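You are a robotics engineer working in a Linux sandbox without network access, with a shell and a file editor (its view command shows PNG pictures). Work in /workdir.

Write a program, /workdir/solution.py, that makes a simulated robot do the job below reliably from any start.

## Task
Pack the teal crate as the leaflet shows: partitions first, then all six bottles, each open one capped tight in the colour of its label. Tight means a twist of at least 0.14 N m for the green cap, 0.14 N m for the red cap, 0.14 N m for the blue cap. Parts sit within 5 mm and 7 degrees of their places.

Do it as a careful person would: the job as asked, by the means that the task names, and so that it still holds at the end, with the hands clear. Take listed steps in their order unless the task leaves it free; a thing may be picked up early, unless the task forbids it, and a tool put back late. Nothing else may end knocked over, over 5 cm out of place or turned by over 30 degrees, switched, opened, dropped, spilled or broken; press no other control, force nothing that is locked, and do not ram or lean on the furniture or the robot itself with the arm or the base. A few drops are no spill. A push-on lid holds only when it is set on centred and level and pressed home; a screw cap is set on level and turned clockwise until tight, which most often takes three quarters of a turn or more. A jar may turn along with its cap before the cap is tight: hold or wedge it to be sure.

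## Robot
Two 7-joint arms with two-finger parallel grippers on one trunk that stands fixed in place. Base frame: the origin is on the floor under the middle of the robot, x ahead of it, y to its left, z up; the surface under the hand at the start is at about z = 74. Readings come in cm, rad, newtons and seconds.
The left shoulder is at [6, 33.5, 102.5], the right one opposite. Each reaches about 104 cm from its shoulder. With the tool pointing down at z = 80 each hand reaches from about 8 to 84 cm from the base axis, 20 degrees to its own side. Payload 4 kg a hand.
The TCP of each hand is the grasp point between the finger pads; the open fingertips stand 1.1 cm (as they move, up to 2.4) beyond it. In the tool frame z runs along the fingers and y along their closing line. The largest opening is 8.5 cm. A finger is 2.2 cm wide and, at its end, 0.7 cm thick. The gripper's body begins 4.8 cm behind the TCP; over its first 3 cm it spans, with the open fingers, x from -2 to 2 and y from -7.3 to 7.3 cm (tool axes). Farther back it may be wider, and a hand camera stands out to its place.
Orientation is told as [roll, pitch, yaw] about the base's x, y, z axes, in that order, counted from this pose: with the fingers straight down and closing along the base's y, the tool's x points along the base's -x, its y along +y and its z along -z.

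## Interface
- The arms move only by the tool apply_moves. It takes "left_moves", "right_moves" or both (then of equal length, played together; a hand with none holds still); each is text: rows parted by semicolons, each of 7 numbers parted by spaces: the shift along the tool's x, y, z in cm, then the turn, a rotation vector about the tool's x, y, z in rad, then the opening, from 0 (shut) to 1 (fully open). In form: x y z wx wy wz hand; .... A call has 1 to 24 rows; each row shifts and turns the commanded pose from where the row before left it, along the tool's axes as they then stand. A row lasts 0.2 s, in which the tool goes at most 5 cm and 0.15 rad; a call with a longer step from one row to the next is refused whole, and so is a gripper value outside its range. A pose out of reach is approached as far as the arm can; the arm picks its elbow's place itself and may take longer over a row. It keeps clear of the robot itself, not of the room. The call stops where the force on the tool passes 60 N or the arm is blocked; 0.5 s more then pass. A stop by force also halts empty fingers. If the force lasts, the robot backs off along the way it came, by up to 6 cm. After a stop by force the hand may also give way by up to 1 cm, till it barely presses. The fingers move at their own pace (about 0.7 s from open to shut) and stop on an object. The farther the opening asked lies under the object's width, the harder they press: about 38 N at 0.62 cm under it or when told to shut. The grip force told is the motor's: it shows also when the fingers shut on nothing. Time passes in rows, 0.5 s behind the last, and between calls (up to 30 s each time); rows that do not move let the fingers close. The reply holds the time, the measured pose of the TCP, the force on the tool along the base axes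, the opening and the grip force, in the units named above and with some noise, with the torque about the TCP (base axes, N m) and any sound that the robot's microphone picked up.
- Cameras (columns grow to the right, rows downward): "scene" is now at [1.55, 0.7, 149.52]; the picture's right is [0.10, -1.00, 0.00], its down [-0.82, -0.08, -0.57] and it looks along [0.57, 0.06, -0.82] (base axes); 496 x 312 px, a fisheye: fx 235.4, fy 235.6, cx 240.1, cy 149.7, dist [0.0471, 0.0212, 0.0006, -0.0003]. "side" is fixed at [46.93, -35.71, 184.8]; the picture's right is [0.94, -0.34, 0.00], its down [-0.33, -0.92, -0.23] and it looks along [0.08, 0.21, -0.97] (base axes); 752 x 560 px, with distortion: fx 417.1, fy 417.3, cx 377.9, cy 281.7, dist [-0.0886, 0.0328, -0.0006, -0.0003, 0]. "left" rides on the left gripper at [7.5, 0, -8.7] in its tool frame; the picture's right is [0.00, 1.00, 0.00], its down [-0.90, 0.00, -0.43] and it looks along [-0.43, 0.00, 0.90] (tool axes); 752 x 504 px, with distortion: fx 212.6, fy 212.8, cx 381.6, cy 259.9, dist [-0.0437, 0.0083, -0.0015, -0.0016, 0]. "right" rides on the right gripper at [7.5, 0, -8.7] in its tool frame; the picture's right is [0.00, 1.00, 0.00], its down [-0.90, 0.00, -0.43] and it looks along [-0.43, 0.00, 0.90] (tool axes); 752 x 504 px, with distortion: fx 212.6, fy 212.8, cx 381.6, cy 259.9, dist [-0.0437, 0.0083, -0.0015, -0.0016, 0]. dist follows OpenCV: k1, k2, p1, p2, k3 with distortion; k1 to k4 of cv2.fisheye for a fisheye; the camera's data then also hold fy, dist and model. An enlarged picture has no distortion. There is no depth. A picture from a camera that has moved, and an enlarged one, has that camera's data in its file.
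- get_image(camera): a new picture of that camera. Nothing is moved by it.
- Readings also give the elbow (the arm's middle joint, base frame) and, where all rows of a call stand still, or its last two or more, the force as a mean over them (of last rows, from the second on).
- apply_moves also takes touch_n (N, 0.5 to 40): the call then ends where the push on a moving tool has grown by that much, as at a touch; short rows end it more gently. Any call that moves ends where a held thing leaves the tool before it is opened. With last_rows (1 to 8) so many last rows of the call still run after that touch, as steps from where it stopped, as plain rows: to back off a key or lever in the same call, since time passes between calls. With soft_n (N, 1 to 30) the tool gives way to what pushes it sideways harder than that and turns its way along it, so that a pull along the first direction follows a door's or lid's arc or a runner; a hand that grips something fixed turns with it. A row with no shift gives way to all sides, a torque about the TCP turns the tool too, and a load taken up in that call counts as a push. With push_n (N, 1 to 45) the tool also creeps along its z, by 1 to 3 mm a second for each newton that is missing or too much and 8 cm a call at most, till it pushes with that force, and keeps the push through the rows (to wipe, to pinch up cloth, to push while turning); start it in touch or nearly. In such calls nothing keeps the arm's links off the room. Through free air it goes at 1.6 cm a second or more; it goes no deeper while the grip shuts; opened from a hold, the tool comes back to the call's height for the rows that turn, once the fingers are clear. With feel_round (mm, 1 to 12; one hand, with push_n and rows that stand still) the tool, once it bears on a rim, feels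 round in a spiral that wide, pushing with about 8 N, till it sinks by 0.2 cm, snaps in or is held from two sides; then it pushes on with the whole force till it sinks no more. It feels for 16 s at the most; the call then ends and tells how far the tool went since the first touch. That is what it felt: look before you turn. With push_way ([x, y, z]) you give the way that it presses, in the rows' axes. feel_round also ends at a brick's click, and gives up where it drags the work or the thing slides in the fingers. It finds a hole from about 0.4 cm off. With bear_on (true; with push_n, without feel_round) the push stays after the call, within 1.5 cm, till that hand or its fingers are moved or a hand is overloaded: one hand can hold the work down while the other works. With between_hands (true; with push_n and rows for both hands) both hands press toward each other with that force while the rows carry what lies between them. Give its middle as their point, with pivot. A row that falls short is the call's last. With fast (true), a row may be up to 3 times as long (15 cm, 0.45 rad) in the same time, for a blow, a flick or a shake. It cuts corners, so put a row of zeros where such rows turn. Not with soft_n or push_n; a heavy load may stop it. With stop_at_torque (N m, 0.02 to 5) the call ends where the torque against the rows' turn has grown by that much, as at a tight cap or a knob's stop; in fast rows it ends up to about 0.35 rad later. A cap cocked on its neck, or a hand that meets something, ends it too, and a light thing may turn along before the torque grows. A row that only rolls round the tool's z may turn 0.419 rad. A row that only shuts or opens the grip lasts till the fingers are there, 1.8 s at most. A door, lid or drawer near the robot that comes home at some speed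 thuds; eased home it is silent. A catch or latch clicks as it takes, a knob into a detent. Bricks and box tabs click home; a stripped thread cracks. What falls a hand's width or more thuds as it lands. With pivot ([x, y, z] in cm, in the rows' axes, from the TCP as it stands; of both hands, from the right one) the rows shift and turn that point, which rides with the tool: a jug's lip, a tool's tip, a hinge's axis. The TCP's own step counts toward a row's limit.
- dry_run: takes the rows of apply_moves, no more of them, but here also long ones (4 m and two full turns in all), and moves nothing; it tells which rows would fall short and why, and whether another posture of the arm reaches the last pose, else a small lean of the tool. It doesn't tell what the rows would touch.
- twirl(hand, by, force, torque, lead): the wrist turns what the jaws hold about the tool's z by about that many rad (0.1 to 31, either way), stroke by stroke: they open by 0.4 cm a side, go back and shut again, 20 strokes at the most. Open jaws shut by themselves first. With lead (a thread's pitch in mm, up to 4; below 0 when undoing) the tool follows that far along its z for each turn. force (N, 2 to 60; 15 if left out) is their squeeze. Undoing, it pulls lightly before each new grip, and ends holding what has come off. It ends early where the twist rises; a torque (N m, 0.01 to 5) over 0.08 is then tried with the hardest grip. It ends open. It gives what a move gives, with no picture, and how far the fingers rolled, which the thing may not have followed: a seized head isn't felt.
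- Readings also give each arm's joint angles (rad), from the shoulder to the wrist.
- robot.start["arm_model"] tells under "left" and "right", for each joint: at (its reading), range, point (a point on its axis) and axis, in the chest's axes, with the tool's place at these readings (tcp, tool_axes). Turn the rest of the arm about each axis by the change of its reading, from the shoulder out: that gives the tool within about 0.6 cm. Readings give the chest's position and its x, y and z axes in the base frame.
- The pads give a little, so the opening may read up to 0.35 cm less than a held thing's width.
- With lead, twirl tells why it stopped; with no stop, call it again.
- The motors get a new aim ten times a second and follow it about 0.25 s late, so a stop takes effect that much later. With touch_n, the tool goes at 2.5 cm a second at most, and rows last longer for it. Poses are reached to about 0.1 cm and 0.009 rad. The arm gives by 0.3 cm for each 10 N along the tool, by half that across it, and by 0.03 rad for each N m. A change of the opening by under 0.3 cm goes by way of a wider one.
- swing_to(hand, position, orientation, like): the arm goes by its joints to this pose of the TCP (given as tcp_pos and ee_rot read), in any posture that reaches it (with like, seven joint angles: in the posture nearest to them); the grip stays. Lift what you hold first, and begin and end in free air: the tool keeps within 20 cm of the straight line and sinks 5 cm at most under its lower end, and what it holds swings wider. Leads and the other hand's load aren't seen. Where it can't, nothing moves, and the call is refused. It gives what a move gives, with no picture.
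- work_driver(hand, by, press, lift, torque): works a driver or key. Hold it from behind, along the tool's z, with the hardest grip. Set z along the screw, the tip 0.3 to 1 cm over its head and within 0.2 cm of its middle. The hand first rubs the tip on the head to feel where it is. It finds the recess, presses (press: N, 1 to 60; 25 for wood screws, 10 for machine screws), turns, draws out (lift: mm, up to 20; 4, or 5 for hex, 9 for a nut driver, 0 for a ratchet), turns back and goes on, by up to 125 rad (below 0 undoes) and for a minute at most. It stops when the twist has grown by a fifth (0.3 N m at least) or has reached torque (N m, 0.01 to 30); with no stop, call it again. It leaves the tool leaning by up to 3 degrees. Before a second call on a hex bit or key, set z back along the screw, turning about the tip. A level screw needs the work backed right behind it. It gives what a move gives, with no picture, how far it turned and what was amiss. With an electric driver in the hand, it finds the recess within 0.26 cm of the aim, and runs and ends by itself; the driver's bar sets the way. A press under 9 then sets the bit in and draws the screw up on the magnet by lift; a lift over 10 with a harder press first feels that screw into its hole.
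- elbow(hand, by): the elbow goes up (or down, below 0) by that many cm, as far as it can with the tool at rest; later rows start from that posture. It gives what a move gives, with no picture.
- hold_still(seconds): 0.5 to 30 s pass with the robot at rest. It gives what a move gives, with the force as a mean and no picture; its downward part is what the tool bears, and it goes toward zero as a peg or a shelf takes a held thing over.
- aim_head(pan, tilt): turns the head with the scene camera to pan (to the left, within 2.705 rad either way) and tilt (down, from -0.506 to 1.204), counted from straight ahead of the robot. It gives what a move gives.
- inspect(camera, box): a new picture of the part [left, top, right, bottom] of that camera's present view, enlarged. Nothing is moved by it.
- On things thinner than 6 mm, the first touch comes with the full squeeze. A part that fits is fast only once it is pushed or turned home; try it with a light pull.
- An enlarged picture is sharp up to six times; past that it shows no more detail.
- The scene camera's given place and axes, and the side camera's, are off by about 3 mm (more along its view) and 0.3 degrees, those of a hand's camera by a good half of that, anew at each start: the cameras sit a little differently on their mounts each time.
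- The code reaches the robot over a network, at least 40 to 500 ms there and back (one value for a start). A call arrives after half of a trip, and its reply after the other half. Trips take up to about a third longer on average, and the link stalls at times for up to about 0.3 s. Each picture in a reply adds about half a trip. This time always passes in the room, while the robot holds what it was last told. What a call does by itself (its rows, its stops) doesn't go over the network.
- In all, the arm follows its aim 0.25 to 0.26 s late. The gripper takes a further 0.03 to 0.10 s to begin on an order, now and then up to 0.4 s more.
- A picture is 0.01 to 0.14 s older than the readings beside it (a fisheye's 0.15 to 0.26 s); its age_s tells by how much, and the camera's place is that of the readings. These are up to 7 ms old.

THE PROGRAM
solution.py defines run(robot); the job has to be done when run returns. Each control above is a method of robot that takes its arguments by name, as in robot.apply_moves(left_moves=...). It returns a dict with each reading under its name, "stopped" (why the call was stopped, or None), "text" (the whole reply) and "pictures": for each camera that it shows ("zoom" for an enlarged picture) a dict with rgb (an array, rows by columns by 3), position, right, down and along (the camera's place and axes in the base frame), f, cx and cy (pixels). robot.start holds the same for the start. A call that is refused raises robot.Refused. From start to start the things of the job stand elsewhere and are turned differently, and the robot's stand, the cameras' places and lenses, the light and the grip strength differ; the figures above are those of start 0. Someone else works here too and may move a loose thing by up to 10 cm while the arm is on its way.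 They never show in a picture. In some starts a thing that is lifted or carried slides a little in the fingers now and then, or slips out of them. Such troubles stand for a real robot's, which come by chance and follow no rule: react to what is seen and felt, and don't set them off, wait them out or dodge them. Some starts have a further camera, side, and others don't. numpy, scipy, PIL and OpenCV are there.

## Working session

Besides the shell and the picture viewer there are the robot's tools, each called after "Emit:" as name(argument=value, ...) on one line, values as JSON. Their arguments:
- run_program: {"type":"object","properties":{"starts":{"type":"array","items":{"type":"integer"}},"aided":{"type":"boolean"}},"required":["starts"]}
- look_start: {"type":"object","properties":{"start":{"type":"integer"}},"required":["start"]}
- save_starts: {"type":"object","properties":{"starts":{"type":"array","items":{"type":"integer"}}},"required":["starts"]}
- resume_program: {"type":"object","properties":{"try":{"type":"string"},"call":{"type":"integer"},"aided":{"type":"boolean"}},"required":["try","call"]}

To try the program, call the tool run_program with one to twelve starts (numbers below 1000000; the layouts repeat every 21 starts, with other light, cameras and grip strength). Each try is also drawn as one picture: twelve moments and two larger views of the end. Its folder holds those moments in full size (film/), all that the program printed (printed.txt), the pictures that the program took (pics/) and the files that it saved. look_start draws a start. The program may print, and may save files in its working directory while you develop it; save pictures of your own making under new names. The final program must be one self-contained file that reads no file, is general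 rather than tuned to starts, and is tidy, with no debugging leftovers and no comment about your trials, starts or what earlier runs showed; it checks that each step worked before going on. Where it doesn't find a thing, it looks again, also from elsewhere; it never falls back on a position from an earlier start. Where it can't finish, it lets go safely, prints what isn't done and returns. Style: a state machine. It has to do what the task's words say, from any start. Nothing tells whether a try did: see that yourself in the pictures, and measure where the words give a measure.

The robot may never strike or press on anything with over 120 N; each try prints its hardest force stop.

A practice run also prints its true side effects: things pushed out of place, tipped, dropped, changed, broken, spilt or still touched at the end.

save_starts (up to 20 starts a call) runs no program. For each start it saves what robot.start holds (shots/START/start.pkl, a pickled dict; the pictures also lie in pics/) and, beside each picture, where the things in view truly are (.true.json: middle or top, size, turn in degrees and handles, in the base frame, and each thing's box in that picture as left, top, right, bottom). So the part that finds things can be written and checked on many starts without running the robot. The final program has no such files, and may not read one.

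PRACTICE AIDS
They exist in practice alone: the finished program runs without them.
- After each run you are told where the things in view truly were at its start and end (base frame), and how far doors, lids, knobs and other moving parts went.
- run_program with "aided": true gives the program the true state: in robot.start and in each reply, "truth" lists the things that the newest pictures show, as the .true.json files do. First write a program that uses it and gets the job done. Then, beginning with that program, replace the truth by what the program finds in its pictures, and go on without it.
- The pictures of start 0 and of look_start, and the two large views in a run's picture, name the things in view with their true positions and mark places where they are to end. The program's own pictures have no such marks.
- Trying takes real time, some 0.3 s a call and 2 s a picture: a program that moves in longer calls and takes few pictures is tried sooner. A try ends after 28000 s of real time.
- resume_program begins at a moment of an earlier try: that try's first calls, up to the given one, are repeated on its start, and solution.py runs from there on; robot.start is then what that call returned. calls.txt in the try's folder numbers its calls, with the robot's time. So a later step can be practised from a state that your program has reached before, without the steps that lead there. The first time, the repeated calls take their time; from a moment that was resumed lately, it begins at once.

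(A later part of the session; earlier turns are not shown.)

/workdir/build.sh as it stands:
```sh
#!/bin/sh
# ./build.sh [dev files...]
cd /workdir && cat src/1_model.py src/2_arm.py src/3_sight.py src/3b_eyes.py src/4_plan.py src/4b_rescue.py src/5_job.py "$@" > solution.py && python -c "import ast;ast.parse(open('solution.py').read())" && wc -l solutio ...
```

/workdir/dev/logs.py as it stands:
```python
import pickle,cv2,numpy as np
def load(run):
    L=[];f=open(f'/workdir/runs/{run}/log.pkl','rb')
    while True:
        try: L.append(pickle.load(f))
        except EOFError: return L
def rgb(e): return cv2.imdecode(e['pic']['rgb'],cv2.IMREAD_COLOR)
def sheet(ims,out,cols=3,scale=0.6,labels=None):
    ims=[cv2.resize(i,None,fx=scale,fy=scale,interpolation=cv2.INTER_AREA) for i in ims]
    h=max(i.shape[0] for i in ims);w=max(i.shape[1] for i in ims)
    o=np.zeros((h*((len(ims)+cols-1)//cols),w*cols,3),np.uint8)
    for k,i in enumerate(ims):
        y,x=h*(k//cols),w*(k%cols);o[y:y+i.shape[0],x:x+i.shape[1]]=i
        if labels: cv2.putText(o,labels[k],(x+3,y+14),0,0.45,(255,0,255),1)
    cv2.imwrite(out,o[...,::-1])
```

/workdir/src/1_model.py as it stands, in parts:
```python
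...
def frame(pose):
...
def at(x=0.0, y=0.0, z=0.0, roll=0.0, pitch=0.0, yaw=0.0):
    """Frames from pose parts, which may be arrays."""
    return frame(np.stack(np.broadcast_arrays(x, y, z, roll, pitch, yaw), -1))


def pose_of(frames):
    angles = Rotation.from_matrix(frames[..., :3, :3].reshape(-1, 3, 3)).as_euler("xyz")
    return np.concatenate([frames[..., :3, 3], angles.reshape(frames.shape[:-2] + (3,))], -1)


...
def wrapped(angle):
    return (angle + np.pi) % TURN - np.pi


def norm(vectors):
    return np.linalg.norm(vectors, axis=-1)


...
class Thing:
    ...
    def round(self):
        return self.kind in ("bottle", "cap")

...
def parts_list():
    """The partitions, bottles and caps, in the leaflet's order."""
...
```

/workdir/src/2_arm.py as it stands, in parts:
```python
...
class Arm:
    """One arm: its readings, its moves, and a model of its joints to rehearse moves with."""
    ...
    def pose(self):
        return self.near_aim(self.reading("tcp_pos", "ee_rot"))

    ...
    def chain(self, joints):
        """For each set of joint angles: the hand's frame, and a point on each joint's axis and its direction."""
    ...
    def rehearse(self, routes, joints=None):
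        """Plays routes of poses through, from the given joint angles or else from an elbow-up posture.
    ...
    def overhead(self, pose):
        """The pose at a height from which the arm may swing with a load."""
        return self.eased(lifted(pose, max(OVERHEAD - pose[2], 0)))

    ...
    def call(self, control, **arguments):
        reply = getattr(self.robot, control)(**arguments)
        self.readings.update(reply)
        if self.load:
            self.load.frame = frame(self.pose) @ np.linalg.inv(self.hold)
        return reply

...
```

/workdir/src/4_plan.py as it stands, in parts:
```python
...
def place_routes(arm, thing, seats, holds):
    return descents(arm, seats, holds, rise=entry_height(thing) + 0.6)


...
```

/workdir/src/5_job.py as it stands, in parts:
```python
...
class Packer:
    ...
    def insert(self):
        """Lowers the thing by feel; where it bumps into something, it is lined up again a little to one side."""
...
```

```bash
cd /workdir && for s in 105 106 107 108 109; do echo "=== $s"; grep -E "TROUBLE|RESCUE|take |TRUE MOVE|DROP|stop:.*left the|sound| (land|hand_over|release|finish) " runs/021_start$s/log.txt | cut -c1-260 | sed 's/array(//g; s/  */ /g' ; done
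```

```text
=== 105
 take left w 0.26 for 0.3 F [0.3 0.2 0.4]
 DROP long partition from [75.36 20.23 78.91] carry
 TROUBLE dropped on purpose
 RESCUE [62.95 7.41 74.15] tilt 90 cost 11.2 pick left w5.85 lean 0 at [6.3 1.65 3. ] land right at [0. 0. 6.03] ([ 59.29, 0.47, 115.35, -0.62, -0.14, 0.11]), [ 53.41, -3.62, 114.9 , -0.95, 0.14, 3.25]))
 take left w 6.0 for 5.85 F [ 0.2 -0.4 2.1]
 276.6 c104 hand_over [long partition] real 388
 take right w 0.28 for 0.3 F [0.5 1.7 1.3]
 317.7 c117 land [long partition] real 448
 359.4 c136 release [long partition] real 523
 take left w 0.29 for 0.3 F [-0.5 -0.8 -0.2]
 DROP first short partition from [67.66 19.4 78.88] carry
 TROUBLE dropped on purpose
 RESCUE [63.98 9.05 75.24] tilt 85 cost 14.0 pick left w5.85 lean 30 at [-2.03 1.9 3. ] land right at [3.12 0. 5.98] ([ 55.24, 3.81, 110.6 , -0.15, -0.81, 5.64]), [ 56.3 , -0.66, 114.84, 0.87, -1.03, 6.27]))
 stop: 207 stopped in row 1 (left hand): the held thing left the tool; the commanded pose is now the measured one
 take left w 0.0 for 5.85 F [ 1.1 -0.3 -0.1]
 TROUBLE the fingers of the left hand shut to 0.0 cm
 RESCUE [64.21 9.8 75.21] tilt 85 cost 13.9 pick left w5.85 lean 30 at [-2.03 1.9 3. ] land right at [3.12 0. 5.98] ([ 46.93, -4.36, 112.29, -0.66, -0.81, 0.23]), [ 49.87, -6.1 , 117.52, 0.39, -0.81, 0.86]))
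 TROUBLE the first short partition is not where it was
 RESCUE [59. 14.65 74.15] tilt 90 cost 11.4 pick left w5.85 lean 0 at [ 2.7 -1.65 3. ] land right at [-2.7 0. 6.03] ([ 52.75, -4.85, 111.26, -0.86, -0.67, 0.54]), [ 57.37, -5.86, 115.58, 0.71, -0.67, 0.54]))
 take left w 6.01 for 5.85 F [0.7 1. 2. ]
 709.6 c275 hand_over [first short partition] real 1026
 TROUBLE the left arm cannot swing there: it found no way there; nothing moved
 RESCUE [58.96 14.74 74.15] tilt 90 cost 11.7 pick left w5.85 lean 0 at [-2.7 1.65 3. ] land right at [2.7 0. 6.03] ([ 52.82, 7.38, 113.02, -0.48, -0.58, 5.74]), [ 54.95, 2.08, 115.92, 1.09, -0.58, 5.74]))
 take left w 6.01 for 5.85 F [-0.7 0.6 3.9]
 829.3 c317 hand_over [first short partition] real 1174
 TROUBLE the left arm cannot swing there: it found no way there; nothing moved
 858.2 c332 finish [first short partition] real 1222
=== 106
 take left w 0.28 for 0.3 F [0.9 0.4 0.7]
 DROP long partition from [68.97 28.84 78.84] carry
 TROUBLE dropped on purpose
 RESCUE [61.4 14.9 74.67] tilt 82 cost 11.2 pick left w5.85 lean 21 at [-6.97 1.9 3. ] land right at [0. 0. 6.03] ([ 39.18, 4.99, 111.62, 0.75, 0.54, 3. ]), [ 43.97, -0.79, 113.84, -0.92, 0.28, 2.76]))
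 take left w 0.0 for 5.85 F [0.4 1. 0.9]
 TROUBLE the fingers of the left hand shut to 0.0 cm
 RESCUE [61.19 13.67 74.15] tilt 90 cost 13.6 pick left w5.85 lean 20 at [ 6.97 -1.9 3. ] land right at [0. 0. 6.03] ([ 39.25, 8.62, 111.84, 0.97, 0.38, 3.07]), [ 44.25, 3.06, 114.15, 0.68, -0.17, 5.92]))
 take left w 5.99 for 5.85 F [0.4 0.1 2.5]
 338.7 c134 hand_over [long partition] real 528
 TRUE MOVE refill crate [[55.7, 3.5, 77.4]] -> [55.2, 3.0, 77.4] tilt 0 yaw -170.0
 TROUBLE the long partition is not where it was
 RESCUE [60.99 13.66 74.15] tilt 90 cost 11.8 pick right w5.85 lean 20 at [ 6.97 -1.9 3. ] land left at [0. 0. 6.03] ([ 51.39, 0.68, 118.07, -0.76, 0.29, 3.14]), [ 46. , 5.75, 115.5 , 0.7 , 0.53, 2.87]))
 take right w 5.99 for 5.85 F [-0.6 -1.2 1.9]
 503.3 c186 hand_over [long partition] real 761
 TROUBLE the right arm cannot swing there: it found no way there; nothing moved
 RESCUE [60.86 13.8 74.15] tilt 90 cost 11.1 pick right w5.85 lean 20 at [ 6.97 -1.9 3. ] land left at [0. 0. 6.03] ([ 59.21, -10.22, 117.33, -0.69, 0.53, 3.24]), [ 54.3 , -5.67, 113.26, 0.69, 0.78, 2.93]))
 take right w 6.0 for 5.85 F [-1.7 -0.1 3.6]
 633.6 c229 hand_over [long partition] real 930
 TROUBLE the right arm cannot swing there: it found no way there; nothing moved
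 666.5 c244 finish [long partition] real 981
=== 107
 take left w 3.16 for 3.15 F [ 0.6 -1.4 0. ]
 DROP ketchup bottle from [60.7 30.8 77.11] carry
 TROUBLE dropped on purpose
 RESCUE [56.96 19.64 76.5 ] tilt 80 cost 5.1 pick right w3.15 lean 35 at [-1.1 0.03 14.4 ] land right at [-1.1 0.03 14.4 ] None
 take right w 3.15 for 3.15 F [-0.4 -0.1 0.3]
 239.5 c100 land [ketchup bottle] real 382
 take left w 3.1 for 3.15 F [ 0.7 0.3 -0.4]
 DROP fish sauce bottle from [52.41 20.27 76.97] carry
 TROUBLE dropped on purpose
 take left w 3.16 for 3.15 F [-0.5 0.2 -0.2]
 DROP chilli sauce bottle from [54.24 34.28 76.92] carry
 TROUBLE dropped on purpose
 RESCUE [56.31 31.31 76.16] tilt 88 cost 4.6 pick left w4.5 lean 28 at [-0.11 -0.86 7. ] land left at [-0.11 -0.86 7. ] None
 take left w 4.55 for 4.5 F [1. 0.6 0.5]
 stop: 212 stopped in row 16 (left hand): the held thing left the tool; the commanded pose is now the measured one
 sound: ['heard: thud']
 TROUBLE the left hand did not get through: stopped in row 16 (left hand): the held thing left the tool; the commanded pose is now the measured one
 RESCUE [58.5 31.13 76.15] tilt 88 cost 4.8 pick left w4.5 lean 28 at [-0.81 0.29 7. ] land left at [-0.81 0.29 7. ] None
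 take left w 4.56 for 4.5 F [-1.4 -0.7 2. ]
 603.3 c245 land [chilli sauce bottle] real 960
 TROUBLE the left arm cannot swing there: it found no way there; nothing moved
 TROUBLE the left arm cannot swing there: it found no way there; nothing moved
 TROUBLE the left arm cannot swing there: it found no way there; nothing moved
 TROUBLE the left arm cannot swing there: it found no way there; nothing moved
 TROUBLE the left arm cannot swing there: it found no way there; nothing moved
 TROUBLE the left arm cannot swing there: it found no way there; nothing moved
 611.9 c256 finish [chilli sauce bottle] real 971
=== 108
 take left w 0.24 for 0.3 F [ 0.2 -0.1 -0.1]
 DROP long partition from [73.48 14.86 78.9 ] carry
 TROUBLE dropped on purpose
 RESCUE [70.97 12.95 78.42] tilt 36 cost 8.8 pick right w0.3 lean 46 at [7.12 0. 5.82] land left at [-0.42 0. 3.18] ([ 44.17, -0.78, 114.91, 0.62, 0.44, 4.83]), [ 46.86, 6.4 , 112.65, 0.57, -0.22, 4.4 ]))
 take right w 0.3 for 0.3 F [ 0.5 -0.1 1.4]
 337.0 c124 hand_over [long partition] real 484
 take left w 0.25 for 0.3 F [ 0. -0.4 1. ]
 371.7 c142 land [long partition] real 535
 TROUBLE the left arm cannot swing there: it found no way there; nothing moved
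 TROUBLE the left arm cannot swing there: it found no way there; nothing moved
 TROUBLE the left arm cannot swing there: it found no way there; nothing moved
 TROUBLE the left arm cannot swing there: it found no way there; nothing moved
 TROUBLE the left arm cannot swing there: it found no way there; nothing moved
 TROUBLE the left arm cannot swing there: it found no way there; nothing moved
 TROUBLE the left arm cannot swing there: it found no way there; nothing moved
 378.8 c148 finish [long partition] real 552
=== 109
 RESCUE [ 71.78 -45.88 74.8 ] tilt 180 cost 9.9 pick right w3.15 lean 0 at [-0. -0. -1.46] land left at [0. 0. 2.66] ([ 55.37, -1.35, 111.37, -1.63, 0.74, 3.08]), [ 55.47, 2.77, 111.55, 1.5 , -0.83, 3.17]))
 take right w 3.12 for 3.15 F [0.1 0.7 0.4]
 150.4 c53 hand_over [green cap] real 193
 TROUBLE the right arm cannot swing there: it found no way there; nothing moved
 RESCUE [ 63.29 -42.62 74.8 ] tilt 180 cost 9.9 pick right w3.15 lean 0 at [ 0. 0. -1.46] land left at [0. 0. 2.66] ([ 51.41, -7.34, 113.38, -1.55, -0.47, 3.1 ]), [ 51.52, -3.22, 113.28, 1.62, 1.1 , 3.16]))
 take right w 3.1 for 3.15 F [0.4 0.5 0.1]
 248.5 c92 hand_over [red cap] real 332
 take left w 3.1 for 3.15 F [ 1.9 0.5 -0.4]
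 290.6 c111 land [red cap] real 393
 RESCUE [52.96 19.96 74.8 ] tilt 180 cost 9.9 pick left w3.15 lean 0 at [ 0. 0. -1.46] land right at [0. 0. 2.66] ([ 45.69, -5.36, 112.84, 1.55, -0.75, 3.15]), [ 45.68, -9.48, 112.77, -1.59, 0.82, 3.12]))
 take left w 3.17 for 3.15 F [-0.6 -0.4 -0.7]
 364.7 c143 hand_over [red cap] real 512
 TROUBLE the left arm cannot swing there: it found no way there; nothing moved
 RESCUE [52.95 19.9 74.8 ] tilt 180 cost 9.9 pick left w3.15 lean 0 at [ 0. -0. -1.46] land right at [0. 0. 2.66] ([ 56.87, 5.77, 112.15, 1.69, 0.99, 3.25]), [ 56.91, 1.66, 112.42, -1.49, -0.57, 3.11]))
 take left w 3.1 for 3.15 F [-0.2 0.5 -0.1]
 462.1 c180 hand_over [red cap] real 675
 take right w 3.15 for 3.15 F [ 0. -0.7 0.3]
 497.1 c194 land [red cap] real 721
 TROUBLE the right arm cannot swing there: it found no way there; nothing moved
 TROUBLE the right arm cannot swing there: it found no way there; nothing moved
 RESCUE [ 51.56 -31.37 74.8 ] tilt 180 cost 9.9 pick right w3.15 lean 15 at [-0.24 -0.42 -1. ] land left at [0. 0. 2.66] ([ 50.77, 1.51, 113.75, -1.14, 1.13, 3.81]), [ 49.96, 5.1 , 113.54, -1.5 , 0.4 , 0.2 ]))
 take right w 3.16 for 3.15 F [0.1 0.3 0.3]
 588.5 c234 hand_over [blue cap] real 879
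 take left w 3.12 for 3.15 F [0.5 0.2 0.7]
 632.5 c250 land [blue cap] real 933
 TROUBLE the left arm cannot swing there: it found no way there; nothing moved
 TROUBLE the left arm cannot swing there: it found no way there; nothing moved
 TROUBLE the left arm cannot swing there: it found no way there; nothing moved
 TROUBLE the left arm cannot swing there: it found no way there; nothing moved
 TROUBLE the left arm cannot swing there: it found no way there; nothing moved
 680.2 c270 finish [blue cap] real 1007
```

```bash
cd /workdir && ls runs/021_start108 && tail -15 runs/021_start108/calls.txt | cut -c1-400 && cat dev/w.py && grep -v "^     \.\." runs/021_start108/log.txt | tail -32 | cut -c1-200 | head -20; tail -5 runs/021_start108/log.txt
```

```text
calls.txt
film
film.png
log.pkl
log.txt
pics
printed.txt
solution.py
start.pkl
135 354.9 s apply_moves
136 356.1 s hold_still
137 357.1 s apply_moves
138 358.4 s apply_moves
139 359.6 s apply_moves
140 362.8 s apply_moves
141 370.2 s swing_to
142 371.7 s apply_moves
143 372.9 s apply_moves
144 374.1 s apply_moves
145 375.2 s apply_moves
146 376.4 s apply_moves
147 377.6 s apply_moves
148 378.8 s apply_moves
149 380.0 s apply_moves
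"""Offline access to the pictures logged by watch.py."""
import sys;sys.path.insert(0,'/workdir/dev');sys.path.insert(0,'/workdir')
import logs,time,copy,pickle,collections,glob,os
exec(''.join(open(f'/workdir/src/{f}.py').read() for f in('1_model','2_arm','3_sight','3b_eyes','4_plan','4b_rescue')))
np.set_printoptions(precision=2,suppress=True,linewidth=170)
TRUE_NAME={"crate":"refill crate","first short partition":"short partition","second short partition":"short partition"}
def things_of(e):
    T=[Thing('leaflet','leaflet','paper'),Thing('crate','crate','teal')]+parts_list()+[Thing('partition holder','holder','wood')]
    D={t.name:t for t in T}
    for t in T: t.frame,b,t.capped=e['belief'][t.name][:3];t.base=b and D[b]
    return D
def true_item(e,thing,near=None):
    c=[t for t in e['seen'] if t['name']==TRUE_NAME.get(thing.name,thing.name)]
    near=thing.position if near is None else near
    return min(c,key=lambda t:norm(np.subtract(t['centre'],near)))
def true_of(e,thing,near=None):
    t=true_item(e,thing,near)
    F=at(*t['centre'][:2],t['centre'][2]-t['size'][2]/2,yaw=np.radians(t['yaw']))
    if thing.kind in('bottle','cap'): F=at(*F[:3,3])
    elif thing.frame is not None and F[:3,0]@thing.frame[:3,0]<0: F=F@at(yaw=np.pi)
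    if abs(F[2,3]-74)<0.08: F[2,3]=74
    return F
def picture(e):
    d=dict(e['pic']);d['rgb']=logs.rgb(e)
    p=Picture(d,e['cam'],e['solids']);p.raw=d['rgb'];p.rgb/=e['table'];return p
def mask(pics,T,thing):
    o=Eyes.__new__(Eyes);o.things=list(T.values());o.mask(pics,thing)
def draw(p,pieces,F,col=(255,0,255),im=None,r=10):
    im=p.raw.copy() if im is None else im
    P,o,c=p.contour(pieces,F)
    for u in p.project(carried(F,P)): cv2.circle(im,(int(u[0]*16),int(u[1]*16)),r,col,-1,cv2.LINE_AA,4)
    return im
   see#39 long partition: NO 0.30=0.95*0.32 n67 [48.41 59.89 91.43  2.85] t129 err [-20.8   45.51  11.03] yaw 72.3 TILT 36
   see#40 long partition: NO 0.31=0.80*0.39 n26 [68.11 -1.28 85.96 -2.15] t64 err [ -3.68 -11.59   8.76] yaw -33.9 TILT 36
   see#41 long partition: NO 0.33=0.75*0.44 n34 [69.65 13.69 80.92 -1.57] t148 err [ 0.26  0.79 -0.11] yaw -1.0 TILT 36
   see#42 long partition: NO 0.34=0.84*0.41 n22 [69.84 19.71 86.58  1.47] t43 err [-1.08  4.75 10.26] yaw -6.8 TILT 36
   see#43 long partition: ok 0.43=0.81*0.53 n82 [68.92 11.56 82.47 -1.48] t136 err [-0.21 -0.39  1.82] yaw 4.0 TILT 36
   see#46 long partition: ok 0.57=0.85*0.68 n231 [72.74 12.99 76.   -1.55] t36 err [-0.03  0.05 -0.08] yaw 0.4 TILT 36
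  285.1 c106 approach [long partition] real 411
   RESCUE [70.97 12.95 78.42] tilt 36 cost 8.8 pick right w0.3 lean 46 at [7.12 0.   5.82] land left at [-0.42  0.    3.18] (array([ 44.17,  -0.78, 114.91,   0.62,   0.44,   4.83]), array([ 46.86,   6
  313.3 c110 grasp [long partition] real 451
   see#49 long partition: ok 0.39=0.55*0.72 n65 [72.84 12.94 76.05 -1.55] t36 err [ 0.07 -0.   -0.03] yaw 0.5 TILT 36
   move done off [ 0.05  0.07 -0.08  0.   -0.    0.  ] F [ 0.8 -0.1 -0.9] T [ 0.02 -0.01  0.  ] w 1.74
   take right w 0.3 for 0.3 F [ 0.5 -0.1  1.4]
  330.7 c122 lift_fallen [long partition] real 472
  337.0 c124 hand_over [long partition] real 484
   see#50 long partition: ok 0.68=0.88*0.77 n81 [ 48.35   5.83 110.02  -1.74] t31 err [-0.09 -0.01  0.08] yaw 0.1 TILT 32
   move done off [-0.06  0.07  0.06  0.   -0.   -0.  ] F [1.2 0.  0.4] T [ 0.01  0.01 -0.03] w 1.71
   take left w 0.25 for 0.3 F [ 0.  -0.4  1. ]
  371.7 c142 land [long partition] real 535
   TROUBLE the left arm cannot swing there: it found no way there; nothing moved
  371.7 c142 recover [long partition] real 536
  377.6 c147 recover [long partition] real 549
   TROUBLE the left arm cannot swing there: it found no way there; nothing moved
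     .. left [ 46.79   6.53 112.73   0.56  -0.22   4.4 ] cpu 0.0
  378.8 c148 finish [long partition] real 552
     .. left [ 46.79   6.53 112.73   0.56  -0.22   4.4 ] cpu 0.0
```

```bash
cd /workdir && for s in 110 111 112 113 114 115; do echo "=== $s"; grep -E "TROUBLE|RESCUE|take |TRUE MOVE|DROP|stop:.*left the|sound| (land|hand_over|release|finish) " runs/021_start$s/log.txt | cut -c1-260 | sed 's/array(//g; s/  */ /g' | uniq ; done
```

```text
=== 110
 take left w 3.12 for 3.15 F [-0.3 0.3 -0.4]
 DROP ketchup bottle from [54.23 16.64 77.01] carry
 TROUBLE dropped on purpose
 take left w 3.11 for 3.15 F [0.3 0.2 0.1]
 DROP fish sauce bottle from [42.83 8.61 77.06] carry
 TROUBLE dropped on purpose
 take left w 3.14 for 3.15 F [-0.1 -0.6 0.3]
 DROP chilli sauce bottle from [46.89 45.29 77.03] carry
 TROUBLE dropped on purpose
 357.8 c161 finish [blue cap] real 648
=== 111
 take left w 0.29 for 0.3 F [-0.4 -0.5 0.6]
 DROP long partition from [72.94 20.68 78.86] carry
 TROUBLE dropped on purpose
 RESCUE [67.46 15.85 78.95] tilt 1 cost 7.9 pick left w0.3 lean 29 at [5.48 0. 5.82] land left at [5.48 0. 5.82] None
 take left w 0.29 for 0.3 F [ 0.3 -0.2 -0.3]
 272.6 c98 land [long partition] real 376
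 TROUBLE the left arm cannot swing there: it found no way there; nothing moved
 285.2 c110 finish [long partition] real 398
=== 112
 take left w 0.29 for 0.3 F [ 0.9 0.4 -0.1]
 DROP long partition from [80.3 29.73 78.83] carry
 TROUBLE dropped on purpose
 RESCUE [78.72 28.02 77.78] tilt 46 cost 8.5 pick left w0.3 lean 53 at [-3.52 0. 5.82] land left at [-3.52 0. 5.82] None
 TROUBLE the fingers met something on the way down
 RESCUE [79.23 28.14 77.93] tilt 38 cost 11.8 pick left w0.3 lean 47 at [-7.12 0. 5.82] land right at [0.42 0. 5.98] ([ 54.26, 1.82, 115.77, 0.72, -0.2 , 4.4 ]), [ 54.34, -5.6 , 114.41, -0.77, -0.39, 1.78]))
 take left w 0.26 for 0.3 F [-0.3 0.3 -0.4]
 422.3 c157 hand_over [long partition] real 656
 TROUBLE the left arm cannot swing there: it found no way there; nothing moved
 RESCUE [79.66 27.62 78.74] tilt 30 cost 9.8 pick left w0.3 lean 30 at [-6.3 0. 6.03] land right at [0.82 0. 5.82] ([ 57.17, 11.15, 113.81, 0.58, -0.39, 4.46]), [ 55.61, 4.67, 116.34, -0.53, -0.06, 1.59]))
 take left w 0.34 for 0.3 F [-0.3 0.5 -0.1]
 634.2 c227 hand_over [long partition] real 941
 TROUBLE the left arm cannot swing there: it found no way there; nothing moved
 RESCUE [80.07 27.57 78.23] tilt 21 cost 9.2 pick left w0.3 lean 21 at [-6.3 0. 6.03] land right at [0.82 0. 5.82] ([ 45.88, 5.65, 112.21, 0.43, -0.31, 4.52]), [ 44.66, -1.08, 114.21, -0.41, -0.17, 1.59]))
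 take left w 0.29 for 0.3 F [ 0.2 0. -0.2]
 802.4 c287 hand_over [long partition] real 1155
 TROUBLE the left arm cannot swing there: it found no way there; nothing moved
 832.6 c302 finish [long partition] real 1200
=== 113
 RESCUE [ 64.33 -25.51 74.8 ] tilt 180 cost 9.9 pick right w3.15 lean 0 at [-0. -0. -1.46] land left at [0. 0. 2.66] ([ 55.37, -1.35, 111.37, -1.63, 0.74, 3.08]), [ 55.47, 2.77, 111.55, 1.5 , -0.83, 3.17]))
 take right w 3.15 for 3.15 F [-0.2 0. 0.9]
 160.8 c55 hand_over [green cap] real 207
 take left w 3.14 for 3.15 F [-0.4 0.1 0.2]
 198.6 c71 land [green cap] real 254
 RESCUE [ 47.02 -10.03 74.8 ] tilt 180 cost 9.9 pick left w3.15 lean 0 at [-0. 0. -1.46] land right at [0. 0. 2.66] ([ 53.91, 2.4 , 113.93, 1.58, -1.06, 3.14]), [ 53.92, -1.73, 113.94, -1.57, 0.51, 3.15]))
 take left w 3.13 for 3.15 F [ 0. -0.8 0.8]
 286.0 c104 hand_over [green cap] real 375
 stop: 105 stopped (left hand): the held thing left the tool; the commanded pose is now the measured one
 sound: ['heard: thud']
 TROUBLE the green cap is not where it was
 TROUBLE no hand can take it
 RESCUE [ 55.79 -28.26 74.8 ] tilt 180 cost 10.0 pick right w3.15 lean 0 at [-0. -0. -1.46] land left at [0. 0. 2.66] ([ 58.21, -3.45, 112.19, -1.49, -0.65, 3.2 ]), [ 57.75, 0.64, 111.92, 1.68, 0.92, 3.34]))
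 take right w 3.15 for 3.15 F [-0.2 0.2 0.7]
 530.9 c183 hand_over [red cap] real 788
 TROUBLE the right arm cannot swing there: it found no way there; nothing moved
 RESCUE [51.93 3.55 74.8 ] tilt 180 cost 9.9 pick left w3.15 lean 0 at [ 0. -0. -1.46] land right at [0. 0. 2.66] ([ 50.1 , -1.53, 113.16, -1.64, 0.61, -0.03]), [ 50.13, -5.65, 113.39, -1.47, 0.96, 3.23]))
 take left w 3.13 for 3.15 F [ 0.1 -0.9 0.3]
 642.8 c225 hand_over [blue cap] real 931
 TROUBLE the left arm cannot swing there: it found no way there; nothing moved
 706.5 c250 finish [blue cap] real 1025
=== 114
 take left w 0.29 for 0.3 F [-0.3 0.2 -0.2]
 DROP long partition from [69.17 19.02 78.82] carry
 sound: ['heard: thud']
 TROUBLE dropped on purpose
 RESCUE [77.54 11.89 74.15] tilt 90 cost 12.1 pick right w5.85 lean 20 at [-6.97 1.9 3. ] land left at [0.42 0. 5.98] ([ 60.98, -4.66, 116.17, -1.03, 0.26, 3.05]), [ 55.31, 1.12, 114.89, 0.5 , 0.66, 2.86]))
 take right w 6.0 for 5.85 F [0.8 0.5 2.6]
 262.4 c99 hand_over [long partition] real 370
 take left w 0.27 for 0.3 F [0. 0.1 0.5]
 299.7 c114 land [long partition] real 425
 323.0 c128 release [long partition] real 474
 take left w 0.28 for 0.3 F [ 0.5 -0.3 -0.5]
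 DROP first short partition from [64.9 18.56 78.92] carry
 TROUBLE dropped on purpose
 RESCUE [68.39 15.46 76.14] tilt 88 cost 15.3 pick left w5.85 lean 20 at [ 2.03 -1.9 3. ] land right at [-3.12 0. 5.98] ([ 49.14, 0.83, 113.3 , -0.29, -0.63, 5.53]), [ 50.08, -3.95, 117.22, -0.87, 0.82, 2.92]))
 take left w 5.99 for 5.85 F [ 0.2 -1.1 -0.6]
 454.4 c191 hand_over [first short partition] real 703
 TROUBLE the left arm cannot swing there: it found no way there; nothing moved
 RESCUE [68.6 15.67 76.24] tilt 89 cost 14.2 pick left w5.85 lean 20 at [-0.67 1.9 3. ] land right at [3.12 0. 5.98] ([ 52.62, 7.45, 112.29, 0.88, 0.64, 3.12]), [ 54.65, 3.12, 114.28, -0.78, 0.22, 3.02]))
 take left w 6.0 for 5.85 F [-0.6 1.2 3.5]
 stop: 232 stopped in row 17 (left hand): the held thing left the tool; the commanded pose is now the measured one
 TROUBLE the left hand did not get through: stopped in row 17 (left hand): the held thing left the tool; the commanded pose is now the measured one
 RESCUE [67.57 13.63 76.16] tilt 89 cost 14.9 pick left w5.85 lean 20 at [0.67 1.9 3. ] land right at [-3.12 0. 5.98] ([ 44.73, -5.65, 112.51, -0.96, -0.48, 0.35]), [ 43.46, -10.61, 111.73, -0.54, 0.89, 3.68]))
 take left w 6.01 for 5.85 F [0.3 0.5 2.9]
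 658.7 c268 hand_over [first short partition] real 987
 TROUBLE the left arm cannot swing there: it found no way there; nothing moved
 RESCUE [67.68 13.63 76.18] tilt 89 cost 15.0 pick left w5.85 lean 20 at [ 0.67 -1.9 3. ] land right at [-3.12 0. 5.98] ([ 45. , 1.35, 115.02, -0.58, -0.58, 5.55]), [ 44.39, -3.74, 115.83, 1.02, -0.15, 5.59]))
 take left w 5.98 for 5.85 F [0.6 0.1 0.2]
 779.0 c312 hand_over [first short partition] real 1144
 TROUBLE the left arm cannot swing there: it found no way there; nothing moved
 810.5 c327 finish [first short partition] real 1192
=== 115
 take left w 3.11 for 3.15 F [ 0. -0.5 -0.3]
 DROP ketchup bottle from [56.71 31.19 77.28] carry
 TROUBLE dropped on purpose
 take left w 3.11 for 3.15 F [-0.5 -0.5 -0.2]
 DROP fish sauce bottle from [47.4 24.95 77.07] carry
 TROUBLE dropped on purpose
 RESCUE [44.11 19.97 76.11] tilt 88 cost 3.5 pick right w4.5 lean 43 at [-0.65 0.27 7.21] land right at [-0.65 0.27 7.21] None
 take right w 4.56 for 4.5 F [0. 0. 1.2]
 335.4 c140 land [fish sauce bottle] real 536
 take left w 3.12 for 3.15 F [-0.2 -0.1 0.2]
 DROP chilli sauce bottle from [48.82 36.64 77.02] carry
 TROUBLE dropped on purpose
 RESCUE [50.16 33.22 76.12] tilt 88 cost 3.4 pick right w4.5 lean 43 at [-0.48 0.52 7.21] land right at [-0.48 0.52 7.21] None
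 take right w 4.56 for 4.5 F [0.9 1.2 0.1]
 528.5 c216 land [chilli sauce bottle] real 840
 TROUBLE the right arm cannot swing there: it found no way there; nothing moved
 540.8 c229 finish [chilli sauce bottle] real 858
```

```bash
cd /workdir && grep -n -A3 "lift_fallen\| land \|RESCUE" runs/021_start111/log.txt | cut -c1-250 | head -30; sed -n 92,102p runs/021_start111/calls.txt; python - <<'E'
import pickle
s=pickle.load(open('runs/021_start111/start.pkl','rb'))
print(s.keys()); print(s['arm_model']['left']['range'])
E
```

```text
84:   RESCUE [67.46 15.85 78.95] tilt 1 cost 7.9 pick left w0.3 lean 29 at [5.48 0.   5.82] land left at [5.48 0.   5.82] None
85-  255.0 c89 grasp [long partition] real 352
86-   see#42 long partition: ok 0.59=0.89*0.66 n96 [67.35 15.82 76.05 -1.64] t1 err [0.02 0.01 0.05] yaw 0.1
87-   move done off [ 0.03 -0.    0.01  0.    0.   -0.  ] F [0.5 0.2 0.2] T [-0.03 -0.02 -0.01] w 1.66
--
90:  266.6 c96 lift_fallen [long partition] real 366
91-     .. left [ 67.59  12.72 111.     0.09  -0.55   4.6 ] cpu 0.0
92:  272.6 c98 land [long partition] real 376
93-   TROUBLE the left arm cannot swing there: it found no way there; nothing moved
94-     .. left [ 67.59  12.72 111.     0.09  -0.55   4.6 ] cpu 0.0
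95-  272.6 c98 recover [long partition] real 377
92 259.8 s apply_moves
93 263.1 s apply_moves
94 264.1 s apply_moves
95 265.3 s hold_still
96 266.6 s apply_moves
97 270.7 s apply_moves
98 272.6 s apply_moves
99 273.9 s apply_moves
100 274.8 s apply_moves
101 276.0 s apply_moves
102 276.9 s apply_moves
dict_keys(['stopped', 'text', 'time_s', 'left_tcp_pos', 'left_ee_rot', 'left_ft_force', 'left_torque', 'left_grip_width', 'left_gripper_force', 'left_joint angles', 'left_elbow', 'right_tcp_pos', 'right_ee_rot', 'right_ft_force', 'right_torque', 'right_grip_width', 'right_gripper_force', 'right_joint angles', 'right_elbow', 'chest position', 'chest axes', 'head pan, tilt', 'truth', 'pictures', 'arm_model'])
[[-3.05433, 3.05433], [-2.19911, 2.19911], [-3.05433, 3.05433], [0.03491, 2.53073], [-3.05433, 3.05433], [-2.04204, 2.04204], [-3.05433, 3.05433]]
```

View /workdir/runs/021_start111/film.png

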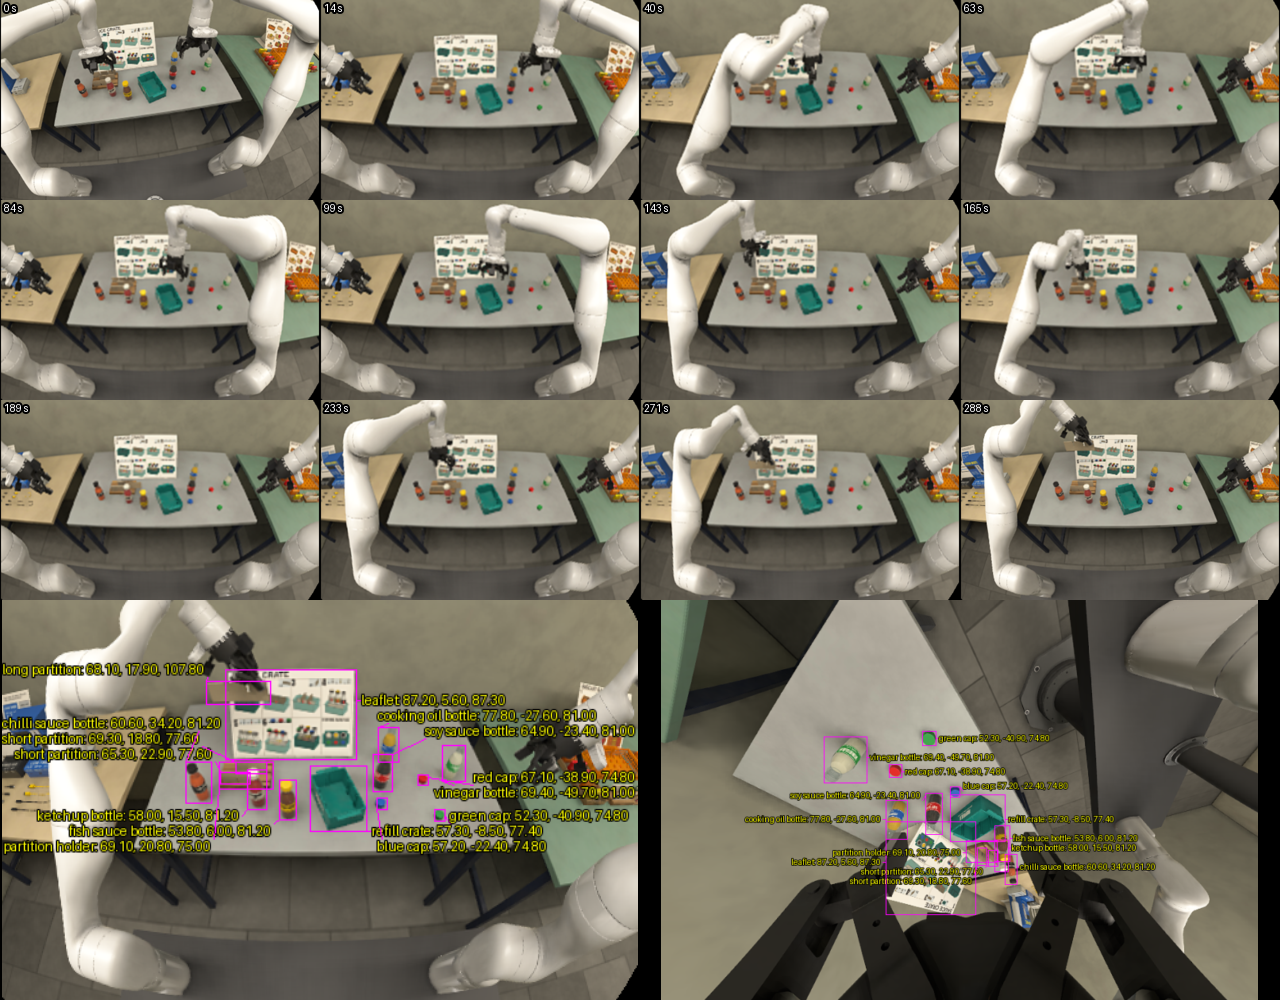

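```bash
cd /workdir && cat > dev/x_swing.py <<'E'

import pickle
np.set_printoptions(precision=2, suppress=True, linewidth=200)
def run(robot):
    R = pickle.load(open('/workdir/runs/021_start111/start.pkl', 'rb')); R.update({k: v for k, v in robot.start.items() if k != 'pictures'})
    arm = Arm(robot, 'left', R); arm.opening = 0
    print(arm.aim, arm.joints)
    plate = parts_list()[0]
    crate = at(57.3, -8.5, 74, yaw=np.radians([t for t in R['truth'] if 'crate' in t['name']][0]['yaw']))
    hold = np.linalg.inv(at(67.35, 15.82, 76.05, yaw=-1.64)) @ frame([67.59, 12.72, 111., 0.09, -0.55, 4.6]); hold[:3, 3] = (5.48, 0, 5.82)
    def attempt(tag, pose, joints):
        q0 = arm.joints
        P = arm.chain(np.linspace(q0, joints, 9))[0][:, :3, 3]
        line = np.linspace(P[0], P[-1], 9)
        try:
            a = dict(hand='left', position=pose[:3].tolist(), orientation=wrapped(pose[3:]).tolist())
            if joints is not None: a['like'] = list(joints)
            r = arm.call('swing_to', **a); ok = 'OK ' + r['text'][:100].replace('\n', ' | ')
        except robot.Refused as e: ok = str(e)
        print(tag, pose, joints, 'dev', norm(P - line).max().round(1), 'sink', (min(P[0, 2], P[-1, 2]) - P[:, 2].min()).round(1), ok, arm.joints)
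        return ok.startswith('OK')
    home, qh = arm.aim.copy(), arm.joints
    for flip in (0, np.pi):
        route = place_routes(arm, plate, (crate @ at(z=0.5, yaw=flip))[None], hold)[0]
        post, strain = arm.rehearse(route[None]); print('route', route, post[0], strain)
        goal = arm.overhead(route[0])
        if attempt('as run', goal, post[0, 0]): attempt('back', home, qh)
        q = arm.rehearse(np.array([route[0], goal])[None])[0][0, 1]
        if attempt('own posture', goal, q): attempt('back', home, qh)
        for k in np.linspace(qh, q, 5)[1:]:
            attempt('piece', pose_of(arm.chain(k[None])[0])[0], k)
        attempt('back', home, qh)
    for d in ((0, 0, 3), (-10, 0, 0), (-10, -20, 0), (-10, -20, -8)):
        p = home + (*d, 0, 0, 0); q = arm.rehearse(p[None, None], arm.joints)[0][0, 0]
        attempt('near', p, q)
E
./build.sh dev/x_swing.py
```

```text
2129 solution.py
```

Emit:
resume_program(try="021_start111", call=98, aided=true)

```text
start 111: the program ran to its end; ended at 369 s after 22 calls; force stops 0; side effects: none; picture: runs/022_start111/film.png
truly, at the start (base frame, cm): refill crate middle [57.3, -8.5, 77.4], turned 18.0 degrees; long partition middle [72.9, 20.7, 77.6], turned -91.0 degrees; short partition middle [65.3, 22.9, 77.6], turned -91.0 degrees; short partition middle [69.1, 18.8, 77.6], turned -91.0 degrees; ketchup bottle middle [58.0, 15.5, 81.2], turned -94.0 degrees; fish sauce bottle middle [53.8, 6.0, 81.2], turned -81.0 degrees; chilli sauce bottle middle [60.6, 34.2, 81.2], turned -25.0 degrees; vinegar bottle middle [69.4, -49.7, 81.0], turned -75.0 degrees; soy sauce bottle middle [64.9, -23.4, 81.0], turned -10.0 degrees; cooking oil bottle middle [77.8, -27.6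, 81.0], turned -179.0 degrees; green cap middle [52.3, -40.9, 74.8], turned -42.0 degrees; red cap middle [67.1, -38.9, 74.8], turned 170.0 degrees; blue cap middle [57.2, -22.4, 74.8], turned 150.0 degrees; partition holder middle [69.1, 20.8, 75.0], turned -91.0 degrees; leaflet middle [87.2, 5.6, 87.3], turned -89.0 degrees
truly, at the end (base frame, cm): refill crate middle [57.3, -8.5, 77.4], turned 18.0 degrees; long partition middle [66.3, 15.8, 78.5], turned -95.0 degrees; short partition middle [65.1, 22.9, 77.6], turned -91.0 degrees; short partition middle [69.3, 18.8, 77.6], turned -91.0 degrees; ketchup bottle middle [58.0, 15.5, 81.2], turned -94.0 degrees; fish sauce bottle middle [53.8, 6.0, 81.2], turned -81.0 degrees; chilli sauce bottle middle [60.6, 34.2, 81.2], turned -25.0 degrees; vinegar bottle middle [69.4, -49.7, 81.0], turned -75.0 degrees; soy sauce bottle middle [64.9, -23.4, 81.0], turned -10.0 degrees; cooking oil bottle middle [77.8, -27.6, 81.0], turned -179.0 degrees; green cap middle [52.3, -40.9, 74.8], turned -42.0 degrees; red cap middle [67.1, -38.9, 74.8], turned 170.0 degrees; blue cap middle [57.2, -22.4, 74.8], turned 150.0 degrees; leaflet middle [87.2, 5.6, 87.3], turned -89.0 degrees; partition holder middle [69.1, 20.8, 75.0], turned -91.0 degrees
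67.55, 12.59, 110.85] | left_ee_rot: [0.086, -0.546, -1.679] | left_ft_forc [ 0.09  0.79  0.06  0.63 -0.59  1.65 -1.6 ]
piece [ 64.59   6.17 110.86   0.2   -0.52  -2.03] [ 0.18  0.78  0.02  0.63 -0.57  1.66 -1.4 ] dev 0.1 sink 0.0 OK time_s: 353.2 | left_tcp_pos: [64.57, 6.16, 110.85] | left_ee_rot: [0.196, -0.518, -2.031] | left_ft_force [ 0.18  0.79  0.01  0.62 -0.56  1.66 -1.41]
piece [ 60.98   0.24 110.85   0.3   -0.47  -2.37] [ 0.27  0.78 -0.04  0.63 -0.52  1.66 -1.2 ] dev 0.1 sink 0.0 OK time_s: 354.7 | left_tcp_pos: [60.94, 0.22, 110.88] | left_ee_rot: [0.297, -0.466, -2.374] | left_ft_force [ 0.27  0.78 -0.04  0.63 -0.52  1.66 -1.2 ]
piece [ 56.79  -5.24 110.9    0.38  -0.4   -2.71] [ 0.36  0.78 -0.1   0.63 -0.48  1.66 -1.  ] dev 0.1 sink 0.0 OK time_s: 356.2 | left_tcp_pos: [56.78, -5.23, 110.87] | left_ee_rot: [0.384, -0.398, -2.703] | left_ft_forc [ 0.36  0.78 -0.1   0.64 -0.48  1.65 -1.  ]
piece [ 52.09 -10.19 111.     0.45  -0.32  -3.02] [ 0.45  0.78 -0.16  0.64 -0.43  1.66 -0.8 ] dev 0.1 sink 0.0 OK time_s: 357.8 | left_tcp_pos: [52.08, -10.26, 110.97] | left_ee_rot: [0.447, -0.318, -3.021] | left_ft_for [ 0.45  0.78 -0.15  0.63 -0.44  1.67 -0.8 ]
back [ 67.56  12.54 110.84   0.09  -0.55   4.6 ] [ 0.09  0.78  0.09  0.63 -0.62  1.66 -1.59] dev 1.5 sink 0.1 OK time_s: 361.0 | left_tcp_pos: [67.56, 12.6, 110.82] | left_ee_rot: [0.092, -0.548, -1.684] | left_ft_force [ 0.08  0.78  0.05  0.64 -0.59  1.64 -1.6 ]
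near [ 67.56  12.54 113.84   0.09  -0.55   4.6 ] [ 0.08  0.82  0.05  0.47 -0.6   1.76 -1.67] dev 0.1 sink 0.0 OK time_s: 362.3 | left_tcp_pos: [67.52, 12.55, 113.9] | left_ee_rot: [0.091, -0.546, -1.684] | left_ft_force [ 0.08  0.81  0.04  0.48 -0.59  1.75 -1.67]
near [ 57.56  12.54 110.84   0.09  -0.55   4.6 ] [ 0.1   0.48  0.04  1.17 -0.57  1.44 -1.49] dev 1.1 sink 0.0 OK time_s: 365.0 | left_tcp_pos: [57.56, 12.51, 110.87] | left_ee_rot: [0.092, -0.548, -1.686] | left_ft_forc [ 0.1   0.48  0.03  1.18 -0.57  1.43 -1.49]
near [ 57.56  -7.46 110.84   0.09  -0.55   4.6 ] [ 0.45  0.63  0.02  0.92 -0.51  1.34 -1.87] dev 1.1 sink 0.0 OK time_s: 367.1 | left_tcp_pos: [57.62, -7.47, 110.88] | left_ee_rot: [0.087, -0.546, -1.683] | left_ft_forc [ 0.46  0.63  0.03  0.92 -0.51  1.34 -1.87]
near [ 57.56  -7.46 102.84   0.09  -0.55   4.6 ] [ 0.45  0.65  0.    1.14 -0.54  1.13 -1.75] dev 0.2 sink 0.0 OK time_s: 368.7 | left_tcp_pos: [57.62, -7.47, 102.83] | left_ee_rot: [0.087, -0.548, -1.685] | left_ft_forc [ 0.45  0.65  0.01  1.14 -0.54  1.13 -1.74]
```

```bash
cd /workdir && cut -c1-175 runs/022_start111/printed.txt | sed 's/OK time.*/OK/' | head -30; python - <<'E'
import sys;sys.path.insert(0,'dev')
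from w import *
import logs
L=list(logs.load('runs/021_start111')) if hasattr(logs,'load') else None
print([n for n in dir(logs) if not n.startswith('_')])
E
```

```text
[ 67.56  12.54 110.84   0.09  -0.55   4.6 ] [ 0.09  0.78  0.09  0.63 -0.62  1.66 -1.59]
route [[62.51 -6.81 98.    0.09 -0.55  0.27]
 [62.51 -6.81 87.22  0.09 -0.55  0.27]
 [62.51 -6.81 80.32  0.09 -0.55  0.27]] [[ 0.71  0.88 -0.35  0.89  0.83  1.35  1.75]
 [ 0.71  0.98 -0.31  1.05  0.89  1.15  1.59]
 [ 0.72  1.06 -0.27  1.1   0.93  1.05  1.49]] [0.]
as run [ 62.51  -6.81 111.     0.03  -0.59   0.3 ] [ 0.71  0.88 -0.35  0.89  0.83  1.35  1.75] dev 5.9 sink 0.5 OK
back [ 67.56  12.54 110.84   0.09  -0.55   4.6 ] [ 0.09  0.78  0.09  0.63 -0.62  1.66 -1.59] dev 5.0 sink 4.8 OK
own posture [ 62.51  -6.81 111.     0.03  -0.59   0.3 ] [ 0.75  0.82 -0.35  0.61  0.83  1.57  1.93] dev 5.2 sink 4.8 OK
back [ 67.56  12.54 110.84   0.09  -0.55   4.6 ] [ 0.09  0.78  0.09  0.63 -0.62  1.66 -1.59] dev 5.2 sink 4.9 OK
piece [ 65.21   8.24 107.17   0.27  -0.1   -2.74] [ 0.26  0.79 -0.02  0.62 -0.26  1.63 -0.71] dev 0.3 sink 0.0 OK
piece [ 63.93   4.33 105.92  -0.03   0.11   2.47] [ 0.42  0.8  -0.13  0.62  0.1   1.61  0.17] dev 0.4 sink 0.0 OK
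piece [ 63.38  -0.45 107.24  -0.27  -0.17   1.42] [ 0.58  0.81 -0.24  0.61  0.47  1.59  1.05] dev 0.4 sink 0.0 OK
piece [ 62.51  -6.81 111.     0.03  -0.59   0.3 ] [ 0.75  0.82 -0.35  0.61  0.83  1.57  1.93] dev 0.4 sink 0.0 OK
back [ 67.56  12.54 110.84   0.09  -0.55   4.6 ] [ 0.09  0.78  0.09  0.63 -0.62  1.66 -1.59] dev 5.3 sink 5.0 OK
route [[ 52.09 -10.19  98.     0.26  -0.45   3.33]
 [ 52.09 -10.19  87.22   0.09  -0.55   3.41]
 [ 52.09 -10.19  80.32   0.09  -0.55   3.41]] [[ 0.48  0.98 -0.13  0.64 -0.39  1.67 -0.82]
 [ 0.52  1.23 -0.1   0.45 -0.38  1.77 -0.88]
 [ 0.51  1.29 -0.09  0.53 -0.37  1.64 -0.82]] [0.69]
as run [ 52.09 -10.19 111.     0.45  -0.32   3.26] [ 0.48  0.98 -0.13  0.64 -0.39  1.67 -0.82] dev 1.8 sink 0.0 OK
back [ 67.56  12.54 110.84   0.09  -0.55   4.6 ] [ 0.09  0.78  0.09  0.63 -0.62  1.66 -1.59] dev 1.5 sink 0.2 OK
own posture [ 52.09 -10.19 111.     0.45  -0.32   3.26] [ 0.45  0.78 -0.16  0.64 -0.43  1.66 -0.8 ] dev 1.5 sink 0.0 OK
back [ 67.56  12.54 110.84   0.09  -0.55   4.6 ] [ 0.09  0.78  0.09  0.63 -0.62  1.66 -1.59] dev 1.5 sink 0.0 OK
piece [ 64.59   6.17 110.86   0.2   -0.52  -2.03] [ 0.18  0.78  0.02  0.63 -0.57  1.66 -1.4 ] dev 0.1 sink 0.0 OK
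piece [ 60.98   0.24 110.85   0.3   -0.47  -2.37] [ 0.27  0.78 -0.04  0.63 -0.52  1.66 -1.2 ] dev 0.1 sink 0.0 OK
piece [ 56.79  -5.24 110.9    0.38  -0.4   -2.71] [ 0.36  0.78 -0.1   0.63 -0.48  1.66 -1.  ] dev 0.1 sink 0.0 OK
piece [ 52.09 -10.19 111.     0.45  -0.32  -3.02] [ 0.45  0.78 -0.16  0.64 -0.43  1.66 -0.8 ] dev 0.1 sink 0.0 OK
back [ 67.56  12.54 110.84   0.09  -0.55   4.6 ] [ 0.09  0.78  0.09  0.63 -0.62  1.66 -1.59] dev 1.5 sink 0.1 OK
near [ 67.56  12.54 113.84   0.09  -0.55   4.6 ] [ 0.08  0.82  0.05  0.47 -0.6   1.76 -1.67] dev 0.1 sink 0.0 OKTraceback (most recent call last):
  File "<stdin>", line 4, in <module>
  File "/workdir/dev/logs.py", line 3, in load
    L=[];f=open(f'/workdir/runs/{run}/log.pkl','rb')
           ~~~~^^^^^^^^^^^^^^^^^^^^^^^^^^^^^^^^^^^^^
FileNotFoundError: [Errno 2] No such file or directory: '/workdir/runs/runs/021_start111/log.pkl'
```

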